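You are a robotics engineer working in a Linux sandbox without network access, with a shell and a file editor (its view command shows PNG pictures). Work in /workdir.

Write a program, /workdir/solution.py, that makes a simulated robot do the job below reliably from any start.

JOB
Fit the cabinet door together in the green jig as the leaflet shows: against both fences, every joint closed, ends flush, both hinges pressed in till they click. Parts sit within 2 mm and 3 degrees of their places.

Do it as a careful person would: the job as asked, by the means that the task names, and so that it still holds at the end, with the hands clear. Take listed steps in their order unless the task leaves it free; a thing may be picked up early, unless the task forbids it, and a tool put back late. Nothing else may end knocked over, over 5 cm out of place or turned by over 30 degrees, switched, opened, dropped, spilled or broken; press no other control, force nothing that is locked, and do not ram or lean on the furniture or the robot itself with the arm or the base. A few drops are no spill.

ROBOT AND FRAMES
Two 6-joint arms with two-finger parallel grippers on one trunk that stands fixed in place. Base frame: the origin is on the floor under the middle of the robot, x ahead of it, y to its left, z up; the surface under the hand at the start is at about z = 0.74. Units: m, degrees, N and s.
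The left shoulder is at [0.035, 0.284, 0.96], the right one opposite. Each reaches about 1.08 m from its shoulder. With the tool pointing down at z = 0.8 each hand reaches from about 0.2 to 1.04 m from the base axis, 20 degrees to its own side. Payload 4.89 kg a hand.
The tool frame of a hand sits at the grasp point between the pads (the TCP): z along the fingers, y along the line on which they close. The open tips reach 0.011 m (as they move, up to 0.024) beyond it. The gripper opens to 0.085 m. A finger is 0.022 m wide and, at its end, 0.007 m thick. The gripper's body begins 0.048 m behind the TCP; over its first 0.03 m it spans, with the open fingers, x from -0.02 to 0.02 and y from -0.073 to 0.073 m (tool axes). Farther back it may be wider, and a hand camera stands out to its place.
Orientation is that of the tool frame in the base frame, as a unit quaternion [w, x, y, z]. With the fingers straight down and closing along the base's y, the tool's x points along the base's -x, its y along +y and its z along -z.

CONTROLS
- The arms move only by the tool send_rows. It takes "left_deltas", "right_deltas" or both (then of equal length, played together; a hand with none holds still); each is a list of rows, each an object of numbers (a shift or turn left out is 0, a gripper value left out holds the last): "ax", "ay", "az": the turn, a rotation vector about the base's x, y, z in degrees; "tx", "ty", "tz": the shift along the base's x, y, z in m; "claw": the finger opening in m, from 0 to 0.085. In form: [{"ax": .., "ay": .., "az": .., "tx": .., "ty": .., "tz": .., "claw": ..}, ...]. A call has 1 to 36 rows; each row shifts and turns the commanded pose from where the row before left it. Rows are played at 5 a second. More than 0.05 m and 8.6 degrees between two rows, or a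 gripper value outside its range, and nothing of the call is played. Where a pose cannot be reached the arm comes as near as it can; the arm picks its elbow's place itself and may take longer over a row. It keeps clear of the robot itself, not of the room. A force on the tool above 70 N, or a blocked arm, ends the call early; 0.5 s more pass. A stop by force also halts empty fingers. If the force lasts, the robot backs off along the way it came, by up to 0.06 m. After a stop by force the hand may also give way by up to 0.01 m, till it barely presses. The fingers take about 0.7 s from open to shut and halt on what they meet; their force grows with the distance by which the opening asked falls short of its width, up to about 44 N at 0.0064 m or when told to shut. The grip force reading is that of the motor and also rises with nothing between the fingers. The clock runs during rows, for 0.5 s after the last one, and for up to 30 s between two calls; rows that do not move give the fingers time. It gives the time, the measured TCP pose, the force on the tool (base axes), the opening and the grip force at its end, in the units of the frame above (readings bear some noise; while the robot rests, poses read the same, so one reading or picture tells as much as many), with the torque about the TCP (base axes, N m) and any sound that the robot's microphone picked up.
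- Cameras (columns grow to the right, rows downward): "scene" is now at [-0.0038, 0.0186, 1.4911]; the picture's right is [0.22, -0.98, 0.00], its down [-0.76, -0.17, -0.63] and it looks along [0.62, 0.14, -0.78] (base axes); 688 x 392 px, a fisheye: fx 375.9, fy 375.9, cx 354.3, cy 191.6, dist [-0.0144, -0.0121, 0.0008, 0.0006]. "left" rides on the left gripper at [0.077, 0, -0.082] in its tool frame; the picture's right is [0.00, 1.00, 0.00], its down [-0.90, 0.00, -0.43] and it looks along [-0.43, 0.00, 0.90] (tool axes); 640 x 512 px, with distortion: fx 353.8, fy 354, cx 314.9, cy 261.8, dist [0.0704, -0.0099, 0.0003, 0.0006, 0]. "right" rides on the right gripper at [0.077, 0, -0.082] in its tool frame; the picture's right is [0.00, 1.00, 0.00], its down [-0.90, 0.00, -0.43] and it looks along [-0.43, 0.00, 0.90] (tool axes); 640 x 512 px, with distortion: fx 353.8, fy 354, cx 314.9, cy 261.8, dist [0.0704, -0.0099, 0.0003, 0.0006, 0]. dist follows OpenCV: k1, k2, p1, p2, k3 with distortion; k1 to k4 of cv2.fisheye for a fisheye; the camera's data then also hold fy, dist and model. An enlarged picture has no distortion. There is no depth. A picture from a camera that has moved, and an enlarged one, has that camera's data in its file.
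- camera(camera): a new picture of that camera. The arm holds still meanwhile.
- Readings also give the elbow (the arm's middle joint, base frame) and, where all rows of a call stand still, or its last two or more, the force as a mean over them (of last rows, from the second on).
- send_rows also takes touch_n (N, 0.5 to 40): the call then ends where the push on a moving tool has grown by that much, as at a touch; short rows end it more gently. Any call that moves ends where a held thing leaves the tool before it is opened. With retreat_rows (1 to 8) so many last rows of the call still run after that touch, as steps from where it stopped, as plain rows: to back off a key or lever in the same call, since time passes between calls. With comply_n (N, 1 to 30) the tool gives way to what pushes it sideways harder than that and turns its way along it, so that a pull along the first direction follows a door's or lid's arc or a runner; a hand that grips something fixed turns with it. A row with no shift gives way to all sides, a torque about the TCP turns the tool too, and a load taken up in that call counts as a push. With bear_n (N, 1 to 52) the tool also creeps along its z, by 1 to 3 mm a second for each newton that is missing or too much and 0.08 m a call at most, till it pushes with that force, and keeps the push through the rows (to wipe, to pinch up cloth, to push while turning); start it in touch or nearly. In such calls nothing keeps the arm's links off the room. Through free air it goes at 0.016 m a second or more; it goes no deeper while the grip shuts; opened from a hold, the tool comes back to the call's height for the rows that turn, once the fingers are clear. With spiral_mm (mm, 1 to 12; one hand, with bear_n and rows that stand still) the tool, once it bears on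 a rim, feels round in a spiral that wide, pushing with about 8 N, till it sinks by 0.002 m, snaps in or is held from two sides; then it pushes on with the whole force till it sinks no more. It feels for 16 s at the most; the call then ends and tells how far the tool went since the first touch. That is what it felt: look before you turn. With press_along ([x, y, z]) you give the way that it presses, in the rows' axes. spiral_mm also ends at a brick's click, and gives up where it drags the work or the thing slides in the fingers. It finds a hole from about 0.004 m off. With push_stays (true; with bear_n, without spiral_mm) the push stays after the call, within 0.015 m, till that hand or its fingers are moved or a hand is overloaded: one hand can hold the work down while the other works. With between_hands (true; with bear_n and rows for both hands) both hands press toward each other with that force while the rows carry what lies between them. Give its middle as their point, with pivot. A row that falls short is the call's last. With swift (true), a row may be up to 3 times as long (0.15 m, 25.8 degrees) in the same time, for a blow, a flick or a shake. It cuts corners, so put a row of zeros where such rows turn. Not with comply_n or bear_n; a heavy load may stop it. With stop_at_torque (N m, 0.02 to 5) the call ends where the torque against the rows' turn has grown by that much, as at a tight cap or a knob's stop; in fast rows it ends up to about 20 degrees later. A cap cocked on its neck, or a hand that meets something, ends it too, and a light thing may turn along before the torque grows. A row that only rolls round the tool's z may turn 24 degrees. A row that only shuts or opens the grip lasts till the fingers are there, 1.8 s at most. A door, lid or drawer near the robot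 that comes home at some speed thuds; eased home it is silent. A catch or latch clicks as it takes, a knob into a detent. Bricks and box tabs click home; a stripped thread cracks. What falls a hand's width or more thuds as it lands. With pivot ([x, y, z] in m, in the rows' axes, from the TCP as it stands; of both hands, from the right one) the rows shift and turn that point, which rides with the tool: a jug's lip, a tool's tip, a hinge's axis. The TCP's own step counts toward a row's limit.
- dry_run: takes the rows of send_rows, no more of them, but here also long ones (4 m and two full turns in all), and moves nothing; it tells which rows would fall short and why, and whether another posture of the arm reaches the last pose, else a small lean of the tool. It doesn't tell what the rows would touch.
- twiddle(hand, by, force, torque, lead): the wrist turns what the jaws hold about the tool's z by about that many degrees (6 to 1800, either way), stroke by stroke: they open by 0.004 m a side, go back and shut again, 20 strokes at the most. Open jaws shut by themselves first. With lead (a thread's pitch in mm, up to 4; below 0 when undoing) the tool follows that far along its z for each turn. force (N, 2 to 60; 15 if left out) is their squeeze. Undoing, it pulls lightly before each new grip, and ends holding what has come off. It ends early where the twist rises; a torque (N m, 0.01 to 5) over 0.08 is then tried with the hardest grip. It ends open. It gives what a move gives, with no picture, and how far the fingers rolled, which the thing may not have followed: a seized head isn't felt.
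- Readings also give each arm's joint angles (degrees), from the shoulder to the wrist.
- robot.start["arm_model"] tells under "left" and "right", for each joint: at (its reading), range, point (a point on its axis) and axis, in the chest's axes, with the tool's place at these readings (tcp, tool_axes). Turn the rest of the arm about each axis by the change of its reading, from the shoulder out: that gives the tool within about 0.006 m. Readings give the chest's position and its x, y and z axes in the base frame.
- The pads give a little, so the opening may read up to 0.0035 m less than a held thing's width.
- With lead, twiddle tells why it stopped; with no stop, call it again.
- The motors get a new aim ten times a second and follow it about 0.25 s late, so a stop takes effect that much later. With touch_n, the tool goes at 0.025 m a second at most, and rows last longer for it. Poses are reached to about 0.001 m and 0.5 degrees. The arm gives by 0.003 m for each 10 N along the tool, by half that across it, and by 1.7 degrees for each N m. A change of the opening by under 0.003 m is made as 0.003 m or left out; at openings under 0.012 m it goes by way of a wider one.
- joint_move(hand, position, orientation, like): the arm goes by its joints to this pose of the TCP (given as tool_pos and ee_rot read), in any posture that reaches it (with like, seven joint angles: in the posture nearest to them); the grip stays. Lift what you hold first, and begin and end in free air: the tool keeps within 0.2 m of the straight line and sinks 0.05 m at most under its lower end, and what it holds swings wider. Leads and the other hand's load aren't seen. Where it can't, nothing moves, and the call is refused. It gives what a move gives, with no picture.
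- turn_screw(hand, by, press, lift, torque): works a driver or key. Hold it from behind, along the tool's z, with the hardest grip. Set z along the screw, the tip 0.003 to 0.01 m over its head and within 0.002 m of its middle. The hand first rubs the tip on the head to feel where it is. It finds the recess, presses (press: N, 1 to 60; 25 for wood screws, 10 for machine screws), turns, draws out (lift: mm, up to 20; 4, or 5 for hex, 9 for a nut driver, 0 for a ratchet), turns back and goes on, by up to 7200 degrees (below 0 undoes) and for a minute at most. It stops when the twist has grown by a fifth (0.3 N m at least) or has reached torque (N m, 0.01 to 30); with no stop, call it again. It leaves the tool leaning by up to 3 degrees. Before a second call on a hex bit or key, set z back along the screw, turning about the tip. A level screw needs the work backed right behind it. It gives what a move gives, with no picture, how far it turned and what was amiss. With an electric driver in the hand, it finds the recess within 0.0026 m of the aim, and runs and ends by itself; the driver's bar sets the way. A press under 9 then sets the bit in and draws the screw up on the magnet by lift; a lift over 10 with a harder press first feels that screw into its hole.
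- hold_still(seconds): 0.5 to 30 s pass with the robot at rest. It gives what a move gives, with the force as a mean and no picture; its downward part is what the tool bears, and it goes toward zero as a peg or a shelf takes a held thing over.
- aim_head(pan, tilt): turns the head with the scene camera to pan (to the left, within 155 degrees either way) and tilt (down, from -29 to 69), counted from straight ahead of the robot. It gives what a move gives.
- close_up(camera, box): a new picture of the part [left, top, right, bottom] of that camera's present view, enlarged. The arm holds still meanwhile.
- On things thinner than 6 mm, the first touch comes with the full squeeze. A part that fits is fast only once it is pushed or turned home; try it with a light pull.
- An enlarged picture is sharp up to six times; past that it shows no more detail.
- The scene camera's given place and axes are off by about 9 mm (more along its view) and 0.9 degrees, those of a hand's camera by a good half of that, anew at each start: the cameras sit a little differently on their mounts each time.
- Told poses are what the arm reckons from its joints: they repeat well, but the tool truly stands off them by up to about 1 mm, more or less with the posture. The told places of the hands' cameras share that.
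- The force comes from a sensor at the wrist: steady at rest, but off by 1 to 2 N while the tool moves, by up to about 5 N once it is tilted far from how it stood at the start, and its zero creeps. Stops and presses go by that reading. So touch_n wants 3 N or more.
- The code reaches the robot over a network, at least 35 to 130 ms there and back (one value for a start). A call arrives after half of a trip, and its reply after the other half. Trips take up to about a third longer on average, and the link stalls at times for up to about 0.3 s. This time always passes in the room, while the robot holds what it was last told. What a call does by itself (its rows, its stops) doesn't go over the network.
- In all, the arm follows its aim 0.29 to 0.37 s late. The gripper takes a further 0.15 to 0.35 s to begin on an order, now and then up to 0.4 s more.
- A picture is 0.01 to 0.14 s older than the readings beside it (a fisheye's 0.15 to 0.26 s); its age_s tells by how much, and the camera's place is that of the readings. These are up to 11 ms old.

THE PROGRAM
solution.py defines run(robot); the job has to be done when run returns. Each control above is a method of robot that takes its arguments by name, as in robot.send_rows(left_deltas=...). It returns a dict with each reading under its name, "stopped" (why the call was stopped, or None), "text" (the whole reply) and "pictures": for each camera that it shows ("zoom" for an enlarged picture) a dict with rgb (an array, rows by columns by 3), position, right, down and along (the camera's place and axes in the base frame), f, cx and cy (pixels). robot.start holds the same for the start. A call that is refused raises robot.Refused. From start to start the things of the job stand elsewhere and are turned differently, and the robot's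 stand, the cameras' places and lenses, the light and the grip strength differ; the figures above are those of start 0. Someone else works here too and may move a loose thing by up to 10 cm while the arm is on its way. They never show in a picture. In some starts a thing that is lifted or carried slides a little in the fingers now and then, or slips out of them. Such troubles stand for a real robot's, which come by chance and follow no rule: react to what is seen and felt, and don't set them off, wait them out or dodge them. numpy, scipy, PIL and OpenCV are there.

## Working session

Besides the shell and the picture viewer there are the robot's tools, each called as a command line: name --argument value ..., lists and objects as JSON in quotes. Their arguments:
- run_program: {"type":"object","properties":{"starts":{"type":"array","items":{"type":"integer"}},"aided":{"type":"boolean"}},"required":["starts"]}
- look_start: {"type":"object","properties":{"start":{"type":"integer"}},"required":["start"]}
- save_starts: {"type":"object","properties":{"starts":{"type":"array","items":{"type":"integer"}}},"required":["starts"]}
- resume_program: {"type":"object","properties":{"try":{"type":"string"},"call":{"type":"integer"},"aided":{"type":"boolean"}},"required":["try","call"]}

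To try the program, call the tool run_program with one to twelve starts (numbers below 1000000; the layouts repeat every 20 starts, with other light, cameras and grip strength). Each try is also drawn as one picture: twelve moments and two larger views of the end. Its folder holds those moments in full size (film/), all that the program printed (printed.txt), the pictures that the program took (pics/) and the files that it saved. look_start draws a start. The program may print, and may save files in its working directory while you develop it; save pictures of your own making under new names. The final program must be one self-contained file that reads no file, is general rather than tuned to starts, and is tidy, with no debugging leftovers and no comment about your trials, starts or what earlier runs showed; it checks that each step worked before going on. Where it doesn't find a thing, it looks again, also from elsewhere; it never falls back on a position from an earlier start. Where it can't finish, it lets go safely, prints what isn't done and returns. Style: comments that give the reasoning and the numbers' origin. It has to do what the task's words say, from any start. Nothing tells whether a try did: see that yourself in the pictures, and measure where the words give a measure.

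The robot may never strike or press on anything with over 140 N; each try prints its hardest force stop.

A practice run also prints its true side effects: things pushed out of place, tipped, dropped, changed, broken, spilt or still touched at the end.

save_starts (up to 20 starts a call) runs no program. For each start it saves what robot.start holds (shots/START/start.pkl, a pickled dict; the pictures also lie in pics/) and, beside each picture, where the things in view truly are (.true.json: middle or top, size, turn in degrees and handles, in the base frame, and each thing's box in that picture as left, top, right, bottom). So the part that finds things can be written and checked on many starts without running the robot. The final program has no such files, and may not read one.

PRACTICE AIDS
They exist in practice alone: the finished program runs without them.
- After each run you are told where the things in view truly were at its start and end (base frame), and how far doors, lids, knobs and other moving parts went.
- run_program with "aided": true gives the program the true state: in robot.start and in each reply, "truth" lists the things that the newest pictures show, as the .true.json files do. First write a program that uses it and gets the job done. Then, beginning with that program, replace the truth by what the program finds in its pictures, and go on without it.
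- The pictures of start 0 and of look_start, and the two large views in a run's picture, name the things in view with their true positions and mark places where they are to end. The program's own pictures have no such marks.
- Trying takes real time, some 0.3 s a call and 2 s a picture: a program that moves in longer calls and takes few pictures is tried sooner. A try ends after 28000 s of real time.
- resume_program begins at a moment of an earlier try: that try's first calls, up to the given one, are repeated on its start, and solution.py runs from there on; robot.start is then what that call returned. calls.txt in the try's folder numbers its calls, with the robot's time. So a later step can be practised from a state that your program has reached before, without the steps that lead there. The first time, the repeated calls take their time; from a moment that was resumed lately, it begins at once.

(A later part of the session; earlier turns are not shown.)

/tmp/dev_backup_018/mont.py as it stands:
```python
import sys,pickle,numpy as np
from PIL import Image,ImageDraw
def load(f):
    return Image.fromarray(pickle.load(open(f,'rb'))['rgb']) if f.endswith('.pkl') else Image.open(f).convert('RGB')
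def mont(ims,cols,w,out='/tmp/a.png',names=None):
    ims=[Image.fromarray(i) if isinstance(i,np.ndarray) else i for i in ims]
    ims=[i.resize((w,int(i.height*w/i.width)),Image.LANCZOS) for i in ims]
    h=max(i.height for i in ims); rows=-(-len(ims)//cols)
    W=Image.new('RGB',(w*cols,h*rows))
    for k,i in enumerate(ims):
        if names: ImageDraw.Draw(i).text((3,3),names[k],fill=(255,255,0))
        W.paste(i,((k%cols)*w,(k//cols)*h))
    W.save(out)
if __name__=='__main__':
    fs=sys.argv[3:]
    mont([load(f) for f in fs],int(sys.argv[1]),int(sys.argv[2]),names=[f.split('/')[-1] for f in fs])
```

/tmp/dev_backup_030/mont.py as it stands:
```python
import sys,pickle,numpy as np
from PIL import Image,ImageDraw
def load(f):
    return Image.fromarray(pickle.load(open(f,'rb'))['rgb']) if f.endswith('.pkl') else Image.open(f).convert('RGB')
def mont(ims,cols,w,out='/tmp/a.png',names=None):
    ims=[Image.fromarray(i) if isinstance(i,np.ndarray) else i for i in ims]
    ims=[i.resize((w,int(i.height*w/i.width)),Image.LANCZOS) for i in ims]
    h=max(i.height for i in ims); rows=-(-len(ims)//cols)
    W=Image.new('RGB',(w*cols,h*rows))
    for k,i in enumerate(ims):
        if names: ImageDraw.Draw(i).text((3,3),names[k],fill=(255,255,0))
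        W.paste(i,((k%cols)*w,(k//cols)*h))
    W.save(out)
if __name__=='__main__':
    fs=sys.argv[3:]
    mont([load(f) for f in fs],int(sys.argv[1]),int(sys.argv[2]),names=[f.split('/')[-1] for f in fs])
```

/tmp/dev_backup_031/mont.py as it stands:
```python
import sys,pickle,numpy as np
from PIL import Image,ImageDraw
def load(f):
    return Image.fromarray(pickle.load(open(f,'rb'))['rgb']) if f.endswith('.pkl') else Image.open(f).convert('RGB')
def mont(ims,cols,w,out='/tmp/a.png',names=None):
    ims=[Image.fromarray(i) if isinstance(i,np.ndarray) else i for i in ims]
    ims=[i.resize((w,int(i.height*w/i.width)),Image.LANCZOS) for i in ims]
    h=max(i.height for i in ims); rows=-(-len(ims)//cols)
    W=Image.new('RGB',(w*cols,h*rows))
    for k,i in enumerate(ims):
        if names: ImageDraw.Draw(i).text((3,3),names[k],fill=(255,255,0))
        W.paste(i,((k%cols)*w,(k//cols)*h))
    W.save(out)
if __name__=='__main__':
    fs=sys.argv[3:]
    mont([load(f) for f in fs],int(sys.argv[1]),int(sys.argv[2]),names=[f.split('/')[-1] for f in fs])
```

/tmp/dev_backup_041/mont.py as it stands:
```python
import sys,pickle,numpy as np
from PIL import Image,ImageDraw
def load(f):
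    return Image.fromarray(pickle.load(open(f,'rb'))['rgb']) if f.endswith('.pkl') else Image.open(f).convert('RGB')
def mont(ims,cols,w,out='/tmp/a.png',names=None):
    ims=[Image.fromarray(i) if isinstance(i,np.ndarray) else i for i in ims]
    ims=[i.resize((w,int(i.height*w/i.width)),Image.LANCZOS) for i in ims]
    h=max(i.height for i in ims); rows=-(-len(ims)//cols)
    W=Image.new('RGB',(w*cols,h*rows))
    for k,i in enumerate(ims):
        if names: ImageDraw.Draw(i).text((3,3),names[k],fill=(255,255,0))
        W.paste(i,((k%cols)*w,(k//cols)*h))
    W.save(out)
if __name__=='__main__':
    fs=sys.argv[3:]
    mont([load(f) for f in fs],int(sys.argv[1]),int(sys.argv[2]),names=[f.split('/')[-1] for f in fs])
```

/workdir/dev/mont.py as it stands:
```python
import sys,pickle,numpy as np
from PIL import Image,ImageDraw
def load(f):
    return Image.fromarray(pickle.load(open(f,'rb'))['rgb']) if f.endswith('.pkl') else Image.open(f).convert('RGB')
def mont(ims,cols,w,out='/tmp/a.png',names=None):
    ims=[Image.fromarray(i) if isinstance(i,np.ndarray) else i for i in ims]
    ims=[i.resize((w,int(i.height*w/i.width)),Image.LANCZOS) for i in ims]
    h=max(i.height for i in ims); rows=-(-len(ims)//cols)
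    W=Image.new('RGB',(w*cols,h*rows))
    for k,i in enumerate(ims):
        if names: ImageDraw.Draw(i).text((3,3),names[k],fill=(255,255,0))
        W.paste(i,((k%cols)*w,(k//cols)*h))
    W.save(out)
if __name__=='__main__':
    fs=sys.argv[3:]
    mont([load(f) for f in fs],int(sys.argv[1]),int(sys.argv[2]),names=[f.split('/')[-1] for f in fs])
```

run_program --starts '[70,71,72,73,74,75,76,77,78,79]'

```text
start 70: the program ran to its end; ended at 883 s after 458 calls; force stops 0; side effects: none; picture: runs/059_start70/film.png
truly, at the start (base frame, m): bored stile middle [0.742, 0.381, 0.749], turned -2.0 degrees; plain stile middle [0.802, 0.49, 0.749], turned -173.0 degrees; end rail middle [0.964, -0.189, 0.749], turned 137.0 degrees; middle rail middle [0.626, -0.202, 0.749], turned 156.0 degrees; end rail middle [0.636, -0.374, 0.749], turned 55.0 degrees; door panel middle [0.769, -0.124, 0.801], turned 90.0 degrees; door panel middle [0.839, -0.118, 0.801], turned 90.0 degrees; press-in hinge middle [0.618, 0.696, 0.749], turned -137.0 degrees; press-in hinge middle [0.76, 0.616, 0.759], turned -40.0 degrees; panel holder middle [0.804, -0.121, 0.757], turned -85.0 degrees
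truly, at the end (base frame, m): bored stile middle [0.812, 0.15, 0.761], turned -90.0 degrees; plain stile middle [0.638, 0.15, 0.761], turned -90.0 degrees; end rail middle [0.725, 0.01, 0.761], turned 90.0 degrees; middle rail middle [0.725, 0.15, 0.761], turned -90.0 degrees; end rail middle [0.725, 0.29, 0.761], turned -90.0 degrees; door panel middle [0.725, 0.22, 0.761], turned -90.0 degrees; door panel middle [0.726, 0.08, 0.761], turned -90.0 degrees; press-in hinge middle [0.819, 0.25, 0.802], turned -90.0 degrees; press-in hinge middle [0.819, 0.05, 0.802], turned -90.0 degrees; hinge holder middle [0.743, 0.585, 0.751], turned 0.0 degrees; panel holder middle [0.804, -0.121, 0.757], turned -85.0 degrees
middle rail: the middle rail is no longer where it was
The door is together.

start 71: the program ran to its end; ended at 905 s after 502 calls; force stops 0; side effects: none; picture: runs/059_start71/film.png
truly, at the start (base frame, m): bored stile middle [0.912, 0.032, 0.749], turned -88.0 degrees; plain stile middle [0.748, 0.322, 0.749], turned 167.0 degrees; end rail middle [0.81, -0.457, 0.749], turned 97.0 degrees; middle rail middle [0.659, -0.181, 0.749], turned -95.0 degrees; end rail middle [0.605, -0.461, 0.749], turned -40.0 degrees; door panel middle [0.722, -0.304, 0.801], turned 0.0 degrees; door panel middle [0.788, -0.283, 0.801], turned 0.0 degrees; press-in hinge middle [0.728, 0.629, 0.749], turned 105.0 degrees; press-in hinge middle [0.812, 0.591, 0.749], turned -169.0 degrees; panel holder middle [0.755, -0.294, 0.757], turned -72.0 degrees
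truly, at the end (base frame, m): bored stile middle [0.812, 0.049, 0.761], turned -90.0 degrees; plain stile middle [0.638, 0.05, 0.761], turned -90.0 degrees; end rail middle [0.725, 0.19, 0.761], turned -90.0 degrees; middle rail middle [0.725, 0.05, 0.761], turned -90.0 degrees; end rail middle [0.725, -0.09, 0.761], turned 90.0 degrees; door panel middle [0.724, 0.12, 0.761], turned -90.0 degrees; door panel middle [0.724, -0.02, 0.761], turned -90.0 degrees; press-in hinge middle [0.819, 0.149, 0.802], turned -90.0 degrees; press-in hinge middle [0.819, -0.051, 0.802], turned -90.0 degrees; hinge holder middle [0.688, 0.516, 0.751], turned 0.0 degrees; panel holder middle [0.755, -0.294, 0.757], turned -72.0 degrees
plain stile: the plain stile is no longer where it was
The door is together.

start 72: the program ran to its end; ended at 917 s after 506 calls; force stops 0; side effects: none; picture: runs/059_start72/film.png
truly, at the start (base frame, m): bored stile middle [0.754, 0.305, 0.749], turned -173.0 degrees; plain stile middle [0.73, 0.401, 0.749], turned 0.0 degrees; end rail middle [0.635, -0.269, 0.749], turned 115.0 degrees; middle rail middle [0.64, -0.171, 0.749], turned 89.0 degrees; end rail middle [0.72, -0.483, 0.749], turned 29.0 degrees; door panel middle [0.784, -0.229, 0.801], turned 0.0 degrees; door panel middle [0.852, -0.243, 0.801], turned 0.0 degrees; press-in hinge middle [0.675, 0.555, 0.749], turned 77.0 degrees; press-in hinge middle [0.783, 0.561, 0.749], turned -9.0 degrees; hinge holder middle [0.72, 0.48, 0.751], turned 0.0 degrees; panel holder middle [0.818, -0.236, 0.757], turned -102.0 degrees
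truly, at the end (base frame, m): bored stile middle [0.812, 0.049, 0.761], turned -90.0 degrees; plain stile middle [0.638, 0.05, 0.761], turned -90.0 degrees; end rail middle [0.725, 0.19, 0.761], turned -90.0 degrees; middle rail middle [0.725, 0.051, 0.761], turned 90.0 degrees; end rail middle [0.725, -0.091, 0.761], turned 90.0 degrees; door panel middle [0.724, 0.12, 0.761], turned -89.0 degrees; door panel middle [0.725, -0.02, 0.761], turned -90.0 degrees; press-in hinge middle [0.819, 0.149, 0.802], turned -90.0 degrees; press-in hinge middle [0.819, -0.051, 0.802], turned -90.0 degrees; hinge holder middle [0.72, 0.48, 0.751], turned 0.0 degrees; panel holder middle [0.818, -0.237, 0.757], turned -102.0 degrees
bored stile: a part slipped out of the fingers
bored stile: a part slipped out of the fingers
first panel: a part slipped out of the fingers
second end rail: a part slipped out of the fingers
second end rail: a part slipped out of the fingers
The door is together.

start 73: the program ran to its end; ended at 931 s after 487 calls; force stops 0; side effects: none; picture: runs/059_start73/film.png
truly, at the start (base frame, m): bored stile middle [0.778, 0.208, 0.749], turned -6.0 degrees; plain stile middle [0.798, 0.304, 0.749], turned 2.0 degrees; end rail middle [0.683, -0.402, 0.749], turned -102.0 degrees; middle rail middle [0.689, -0.292, 0.749], turned -101.0 degrees; end rail middle [0.777, -0.529, 0.749], turned 67.0 degrees; door panel middle [0.847, -0.369, 0.801], turned -90.0 degrees; door panel middle [0.911, -0.397, 0.801], turned -90.0 degrees; press-in hinge middle [0.72, 0.467, 0.749], turned 125.0 degrees; press-in hinge middle [0.867, 0.518, 0.749], turned 40.0 degrees; panel holder middle [0.879, -0.383, 0.757], turned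 -114.0 degrees
truly, at the end (base frame, m): bored stile middle [0.862, -0.05, 0.761], turned -90.0 degrees; plain stile middle [0.688, -0.05, 0.761], turned -90.0 degrees; end rail middle [0.775, -0.19, 0.761], turned 90.0 degrees; middle rail middle [0.775, -0.05, 0.761], turned -90.0 degrees; end rail middle [0.775, 0.09, 0.761], turned -90.0 degrees; door panel middle [0.774, 0.02, 0.761], turned -91.0 degrees; door panel middle [0.775, -0.12, 0.761], turned -90.0 degrees; press-in hinge middle [0.869, 0.05, 0.802], turned -90.0 degrees; press-in hinge middle [0.869, -0.15, 0.802], turned -90.0 degrees; hinge holder middle [0.791, 0.423, 0.751], turned 24.0 degrees
The door is together.

start 74: the program ran to its end; ended at 786 s after 461 calls; force stops 0; side effects: none; picture: runs/059_start74/film.png
truly, at the start (base frame, m): bored stile middle [0.696, 0.333, 0.749], turned -8.0 degrees; plain stile middle [0.738, 0.434, 0.749], turned -1.0 degrees; end rail middle [0.622, -0.281, 0.749], turned 76.0 degrees; middle rail middle [0.615, -0.188, 0.749], turned -98.0 degrees; end rail middle [0.767, -0.42, 0.749], turned 44.0 degrees; door panel middle [0.827, -0.24, 0.801], turned 0.0 degrees; door panel middle [0.894, -0.219, 0.801], turned 0.0 degrees; press-in hinge middle [0.69, 0.549, 0.792], turned -17.0 degrees; press-in hinge middle [0.854, 0.553, 0.759], turned -52.0 degrees; panel holder middle [0.86, -0.229, 0.757], turned -72.0 degrees
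truly, at the end (base frame, m): bored stile middle [0.812, 0.05, 0.761], turned -90.0 degrees; plain stile middle [0.638, 0.05, 0.761], turned -90.0 degrees; end rail middle [0.725, -0.091, 0.761], turned 90.0 degrees; middle rail middle [0.725, 0.05, 0.761], turned -90.0 degrees; end rail middle [0.725, 0.19, 0.761], turned -90.0 degrees; door panel middle [0.724, 0.119, 0.761], turned -90.0 degrees; door panel middle [0.724, -0.02, 0.761], turned -90.0 degrees; press-in hinge middle [0.819, -0.05, 0.802], turned -90.0 degrees; press-in hinge middle [0.819, 0.15, 0.802], turned -90.0 degrees; hinge holder middle [0.736, 0.533, 0.751], turned -17.0 degrees
The door is together.

start 75: the program ran to its end; ended at 801 s after 430 calls; force stops 0; side effects: none; picture: runs/059_start75/film.png
truly, at the start (base frame, m): bored stile middle [0.649, 0.285, 0.749], turned -2.0 degrees; plain stile middle [0.646, 0.392, 0.749], turned 5.0 degrees; end rail middle [0.568, -0.275, 0.749], turned -81.0 degrees; middle rail middle [0.571, -0.187, 0.749], turned -94.0 degrees; end rail middle [0.606, -0.422, 0.749], turned 160.0 degrees; door panel middle [0.728, -0.276, 0.801], turned 0.0 degrees; door panel middle [0.796, -0.26, 0.801], turned 0.0 degrees; press-in hinge middle [0.593, 0.516, 0.759], turned 7.0 degrees; press-in hinge middle [0.72, 0.555, 0.749], turned -73.0 degrees; hinge holder middle [0.67, 0.48, 0.751], turned 0.0 degrees; panel holder middle [0.762, -0.268, 0.757], turned -77.0 degrees
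truly, at the end (base frame, m): bored stile middle [0.762, 0.049, 0.761], turned -90.0 degrees; plain stile middle [0.588, 0.05, 0.761], turned -90.0 degrees; end rail middle [0.675, 0.189, 0.761], turned -90.0 degrees; middle rail middle [0.675, 0.05, 0.761], turned -90.0 degrees; end rail middle [0.675, -0.09, 0.761], turned 90.0 degrees; door panel middle [0.675, 0.12, 0.761], turned -90.0 degrees; door panel middle [0.674, -0.02, 0.761], turned -90.0 degrees; press-in hinge middle [0.769, 0.149, 0.802], turned -90.0 degrees; press-in hinge middle [0.769, -0.051, 0.802], turned -90.0 degrees; hinge holder middle [0.67, 0.48, 0.751], turned 0.0 degrees; panel holder middle [0.762, -0.268, 0.757], turned -77.0 degrees
bored stile: a part slipped out of the fingers
The door is together.

start 76: the program ran to its end; ended at 870 s after 481 calls; force stops 0; side effects: none; picture: runs/059_start76/film.png
truly, at the start (base frame, m): bored stile middle [0.753, 0.311, 0.749], turned -9.0 degrees; plain stile middle [0.701, 0.415, 0.749], turned 1.0 degrees; end rail middle [0.603, -0.213, 0.749], turned -112.0 degrees; middle rail middle [0.867, -0.406, 0.749], turned 109.0 degrees; end rail middle [0.619, -0.412, 0.749], turned -117.0 degrees; door panel middle [0.768, -0.228, 0.801], turned 0.0 degrees; door panel middle [0.833, -0.254, 0.801], turned 0.0 degrees; press-in hinge middle [0.823, 0.589, 0.749], turned -110.0 degrees; press-in hinge middle [0.953, 0.497, 0.749], turned 9.0 degrees; panel holder middle [0.801, -0.241, 0.757], turned -112.0 degrees
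truly, at the end (base frame, m): bored stile middle [0.812, 0.05, 0.761], turned -90.0 degrees; plain stile middle [0.638, 0.05, 0.761], turned -90.0 degrees; end rail middle [0.725, 0.19, 0.761], turned -90.0 degrees; middle rail middle [0.725, 0.049, 0.761], turned 90.0 degrees; end rail middle [0.725, -0.09, 0.761], turned 90.0 degrees; door panel middle [0.724, 0.12, 0.761], turned -90.0 degrees; door panel middle [0.724, -0.02, 0.761], turned -90.0 degrees; press-in hinge middle [0.819, -0.05, 0.802], turned -90.0 degrees; press-in hinge middle [0.819, 0.15, 0.802], turned -90.0 degrees; panel holder middle [0.801, -0.241, 0.757], turned -112.0 degrees; hinge holder middle [0.817, 0.508, 0.751], turned 3.0 degrees
first hinge: a part slipped out of the fingers
second hinge: a part slipped out of the fingers
The door is together.

start 77: the program ran to its end; ended at 1048 s after 552 calls; force stops 0; side effects: none; picture: runs/059_start77/film.png
truly, at the start (base frame, m): bored stile middle [0.729, 0.302, 0.749], turned 2.0 degrees; plain stile middle [0.737, 0.39, 0.749], turned 0.0 degrees; end rail middle [0.648, -0.415, 0.749], turned 9.0 degrees; middle rail middle [0.624, -0.185, 0.749], turned -94.0 degrees; end rail middle [0.997, -0.222, 0.749], turned -28.0 degrees; door panel middle [0.761, -0.282, 0.801], turned 0.0 degrees; door panel middle [0.824, -0.252, 0.801], turned 0.0 degrees; press-in hinge middle [0.734, 0.6, 0.749], turned -148.0 degrees; press-in hinge middle [0.686, 0.484, 0.792], turned 4.0 degrees; panel holder middle [0.792, -0.267, 0.757], turned -64.0 degrees; hinge holder middle [0.639, 0.48, 0.751], turned 4.0 degrees
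truly, at the end (base frame, m): 
second end rail: the second end rail is no longer where it was
first hinge: a part slipped out of the fingers
first hinge: a part slipped out of the fingers
The door is together.

start 78: the program ran to its end; ended at 843 s after 451 calls; force stops 0; side effects: none; picture: runs/059_start78/film.png
truly, at the start (base frame, m): bored stile middle [0.656, 0.199, 0.749], turned -180.0 degrees; plain stile middle [0.723, 0.284, 0.749], turned 2.0 degrees; end rail middle [0.623, -0.432, 0.749], turned 73.0 degrees; middle rail middle [0.671, -0.323, 0.749], turned -88.0 degrees; end rail middle [0.564, -0.562, 0.749], turned -2.0 degrees; door panel middle [0.822, -0.343, 0.801], turned 0.0 degrees; door panel middle [0.892, -0.35, 0.801], turned 0.0 degrees; press-in hinge middle [0.62, 0.463, 0.749], turned 3.0 degrees; press-in hinge middle [0.857, 0.423, 0.749], turned -146.0 degrees; panel holder middle [0.857, -0.347, 0.757], turned -96.0 degrees; hinge holder middle [0.731, 0.389, 0.751], turned 2.0 degrees
truly, at the end (base frame, m): bored stile middle [0.762, -0.051, 0.761], turned -90.0 degrees; plain stile middle [0.588, -0.05, 0.761], turned -90.0 degrees; end rail middle [0.675, 0.09, 0.761], turned -90.0 degrees; middle rail middle [0.675, -0.05, 0.761], turned -90.0 degrees; end rail middle [0.675, -0.19, 0.761], turned 90.0 degrees; door panel middle [0.675, 0.02, 0.761], turned -90.0 degrees; door panel middle [0.674, -0.121, 0.761], turned -90.0 degrees; press-in hinge middle [0.769, -0.151, 0.802], turned -90.0 degrees; press-in hinge middle [0.769, 0.049, 0.802], turned -90.0 degrees; hinge holder middle [0.731, 0.389, 0.751], turned 2.0 degrees; panel holder middle [0.857, -0.347, 0.757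], turned -96.0 degrees
second end rail: a part slipped out of the fingers
The door is together.

start 79: the program ran to its end; ended at 859 s after 471 calls; force stops 0; side effects: none; picture: runs/059_start79/film.png
truly, at the start (base frame, m): bored stile middle [0.767, 0.388, 0.749], turned 1.0 degrees; plain stile middle [0.776, 0.493, 0.749], turned 6.0 degrees; end rail middle [0.74, -0.194, 0.749], turned -110.0 degrees; middle rail middle [0.694, -0.101, 0.749], turned -92.0 degrees; end rail middle [0.776, -0.356, 0.749], turned -133.0 degrees; door panel middle [0.878, -0.134, 0.801], turned 0.0 degrees; door panel middle [0.945, -0.154, 0.801], turned 0.0 degrees; press-in hinge middle [0.677, 0.616, 0.759], turned 32.0 degrees; press-in hinge middle [0.805, 0.665, 0.749], turned -69.0 degrees; panel holder middle [0.911, -0.144, 0.757], turned -106.0 degrees; hinge holder middle [0.77, 0.58, 0.751], turned 0.0 degrees
truly, at the end (base frame, m): bored stile middle [0.862, 0.15, 0.761], turned -90.0 degrees; plain stile middle [0.688, 0.15, 0.761], turned -90.0 degrees; end rail middle [0.775, 0.29, 0.761], turned -90.0 degrees; middle rail middle [0.775, 0.15, 0.761], turned -90.0 degrees; end rail middle [0.775, 0.01, 0.761], turned 90.0 degrees; door panel middle [0.775, 0.22, 0.761], turned -90.0 degrees; door panel middle [0.774, 0.08, 0.761], turned -91.0 degrees; press-in hinge middle [0.869, 0.25, 0.802], turned -90.0 degrees; press-in hinge middle [0.869, 0.05, 0.802], turned -90.0 degrees; hinge holder middle [0.77, 0.58, 0.751], turned 0.0 degrees
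bored stile: a part slipped out of the fingers
middle rail: a part slipped out of the fingers
plain stile: the plain stile is no longer where it was
The door is together.
```

```bash
cd /workdir/dev; python3 -c "
from PIL import Image
Image.open('../runs/059_start77/film.png').crop((0,600,640,1000)).resize((640,400)).save('/tmp/e77.png')
for s in (62,69): Image.open(f'../runs/054_start{s}/film.png').crop((0,600,640,1000)).save(f'/tmp/e{s}.png')
"; python3 mont.py 3 620 $(ls ../runs/059_start77/pics/*zoom.png | tail -3) /tmp/e77.png /tmp/e62.png /tmp/e69.png; cd ..; md5sum solution.py runs/059_start77/solution.py; for r in 054 059; do echo $r slips: $(cat runs/${r}_start*/printed.txt | grep -c slipped) in $(grep -l slipped runs/${r}_start*/printed.txt | wc -l) tries; done; grep -n -i "click" solution.py
```

```text
408dbf1e0b873fc3c7ffe35e972f4792  solution.py
408dbf1e0b873fc3c7ffe35e972f4792  runs/059_start77/solution.py
054 slips: 5 in 3 tries
059 slips: 13 in 6 tries
718:    def heard_click(self):
719:        return "snap" in self.heard or "click" in self.heard
1865:        """Looks at the hinge and takes the next step with it. True once it has clicked home."""
1871:            # Should the microphone miss the click, the flange's lying on the wood tells as much.
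1872:            return self.press(shift(*(pose - bore)[:2, 3]) @ bore) < 0.5 * MM or arm.heard_click()
1882:            return arm.heard_click()
2099:        hinge clicks, and tells how high the flange then is. The hand leans, so that the palm
2111:        while not arm.heard_click() and arm.force[2] < 54 and depth < 0.05:
```

View /tmp/a.png

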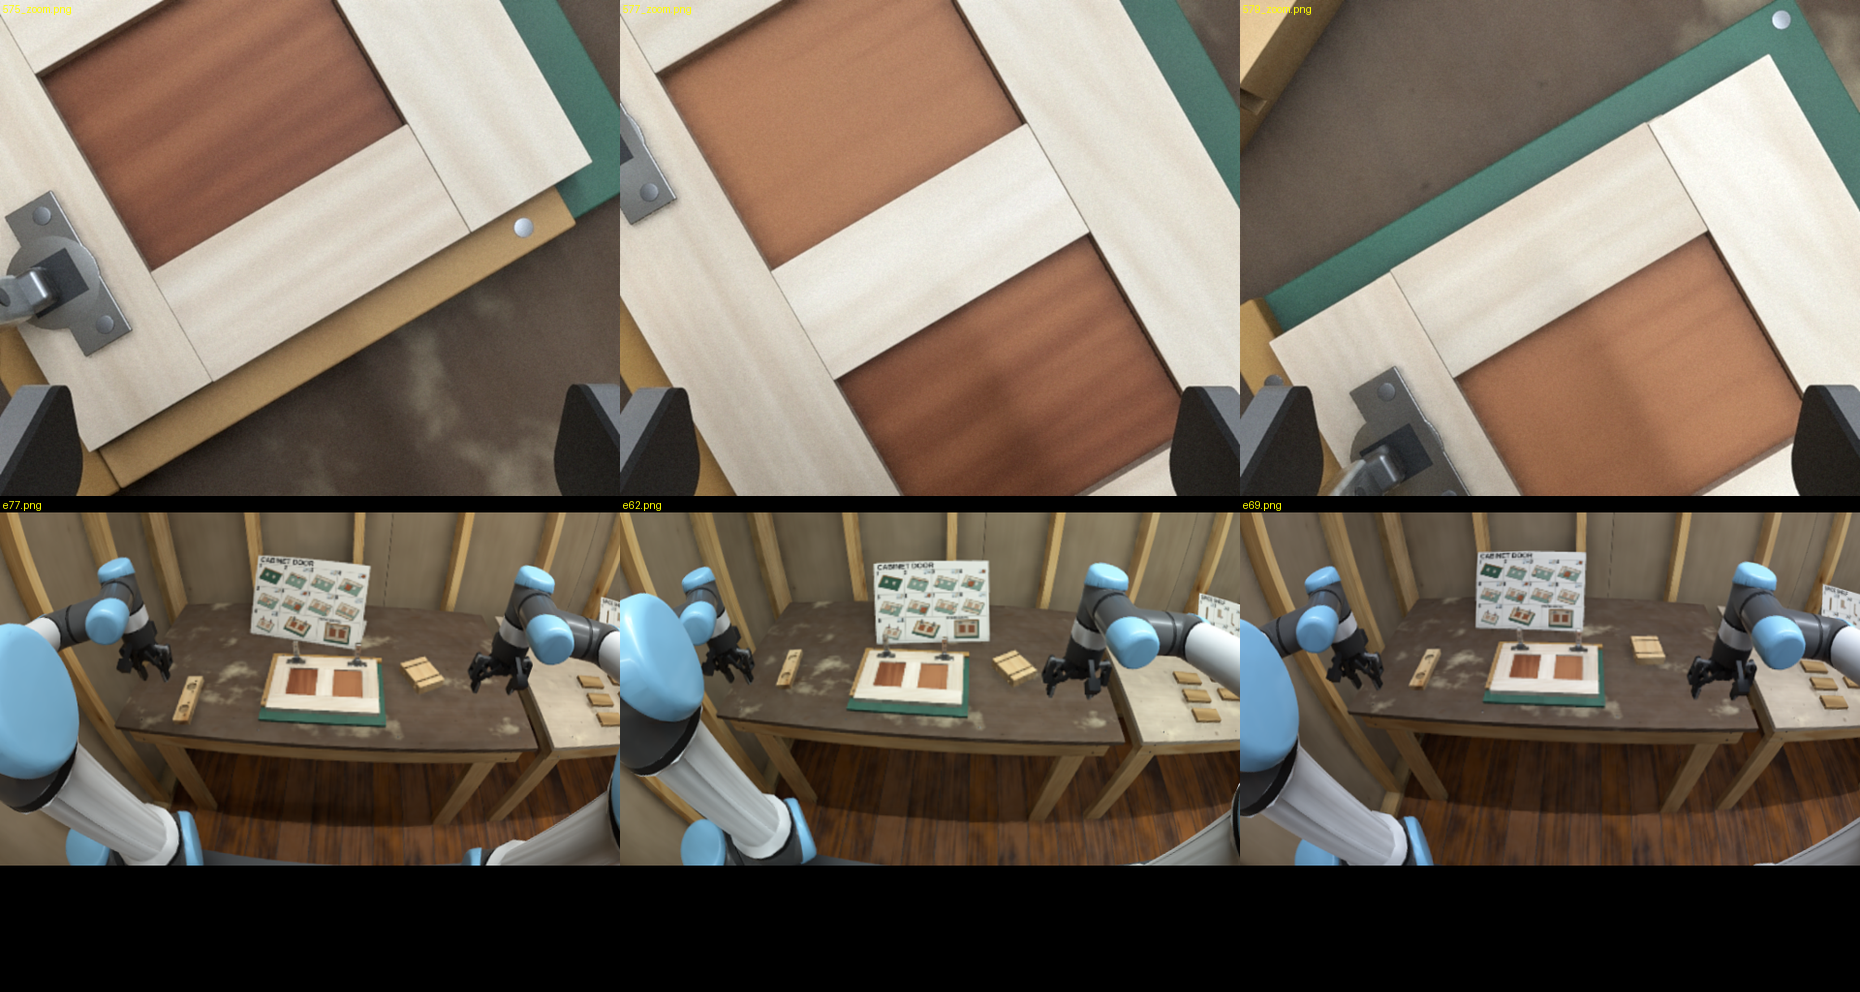

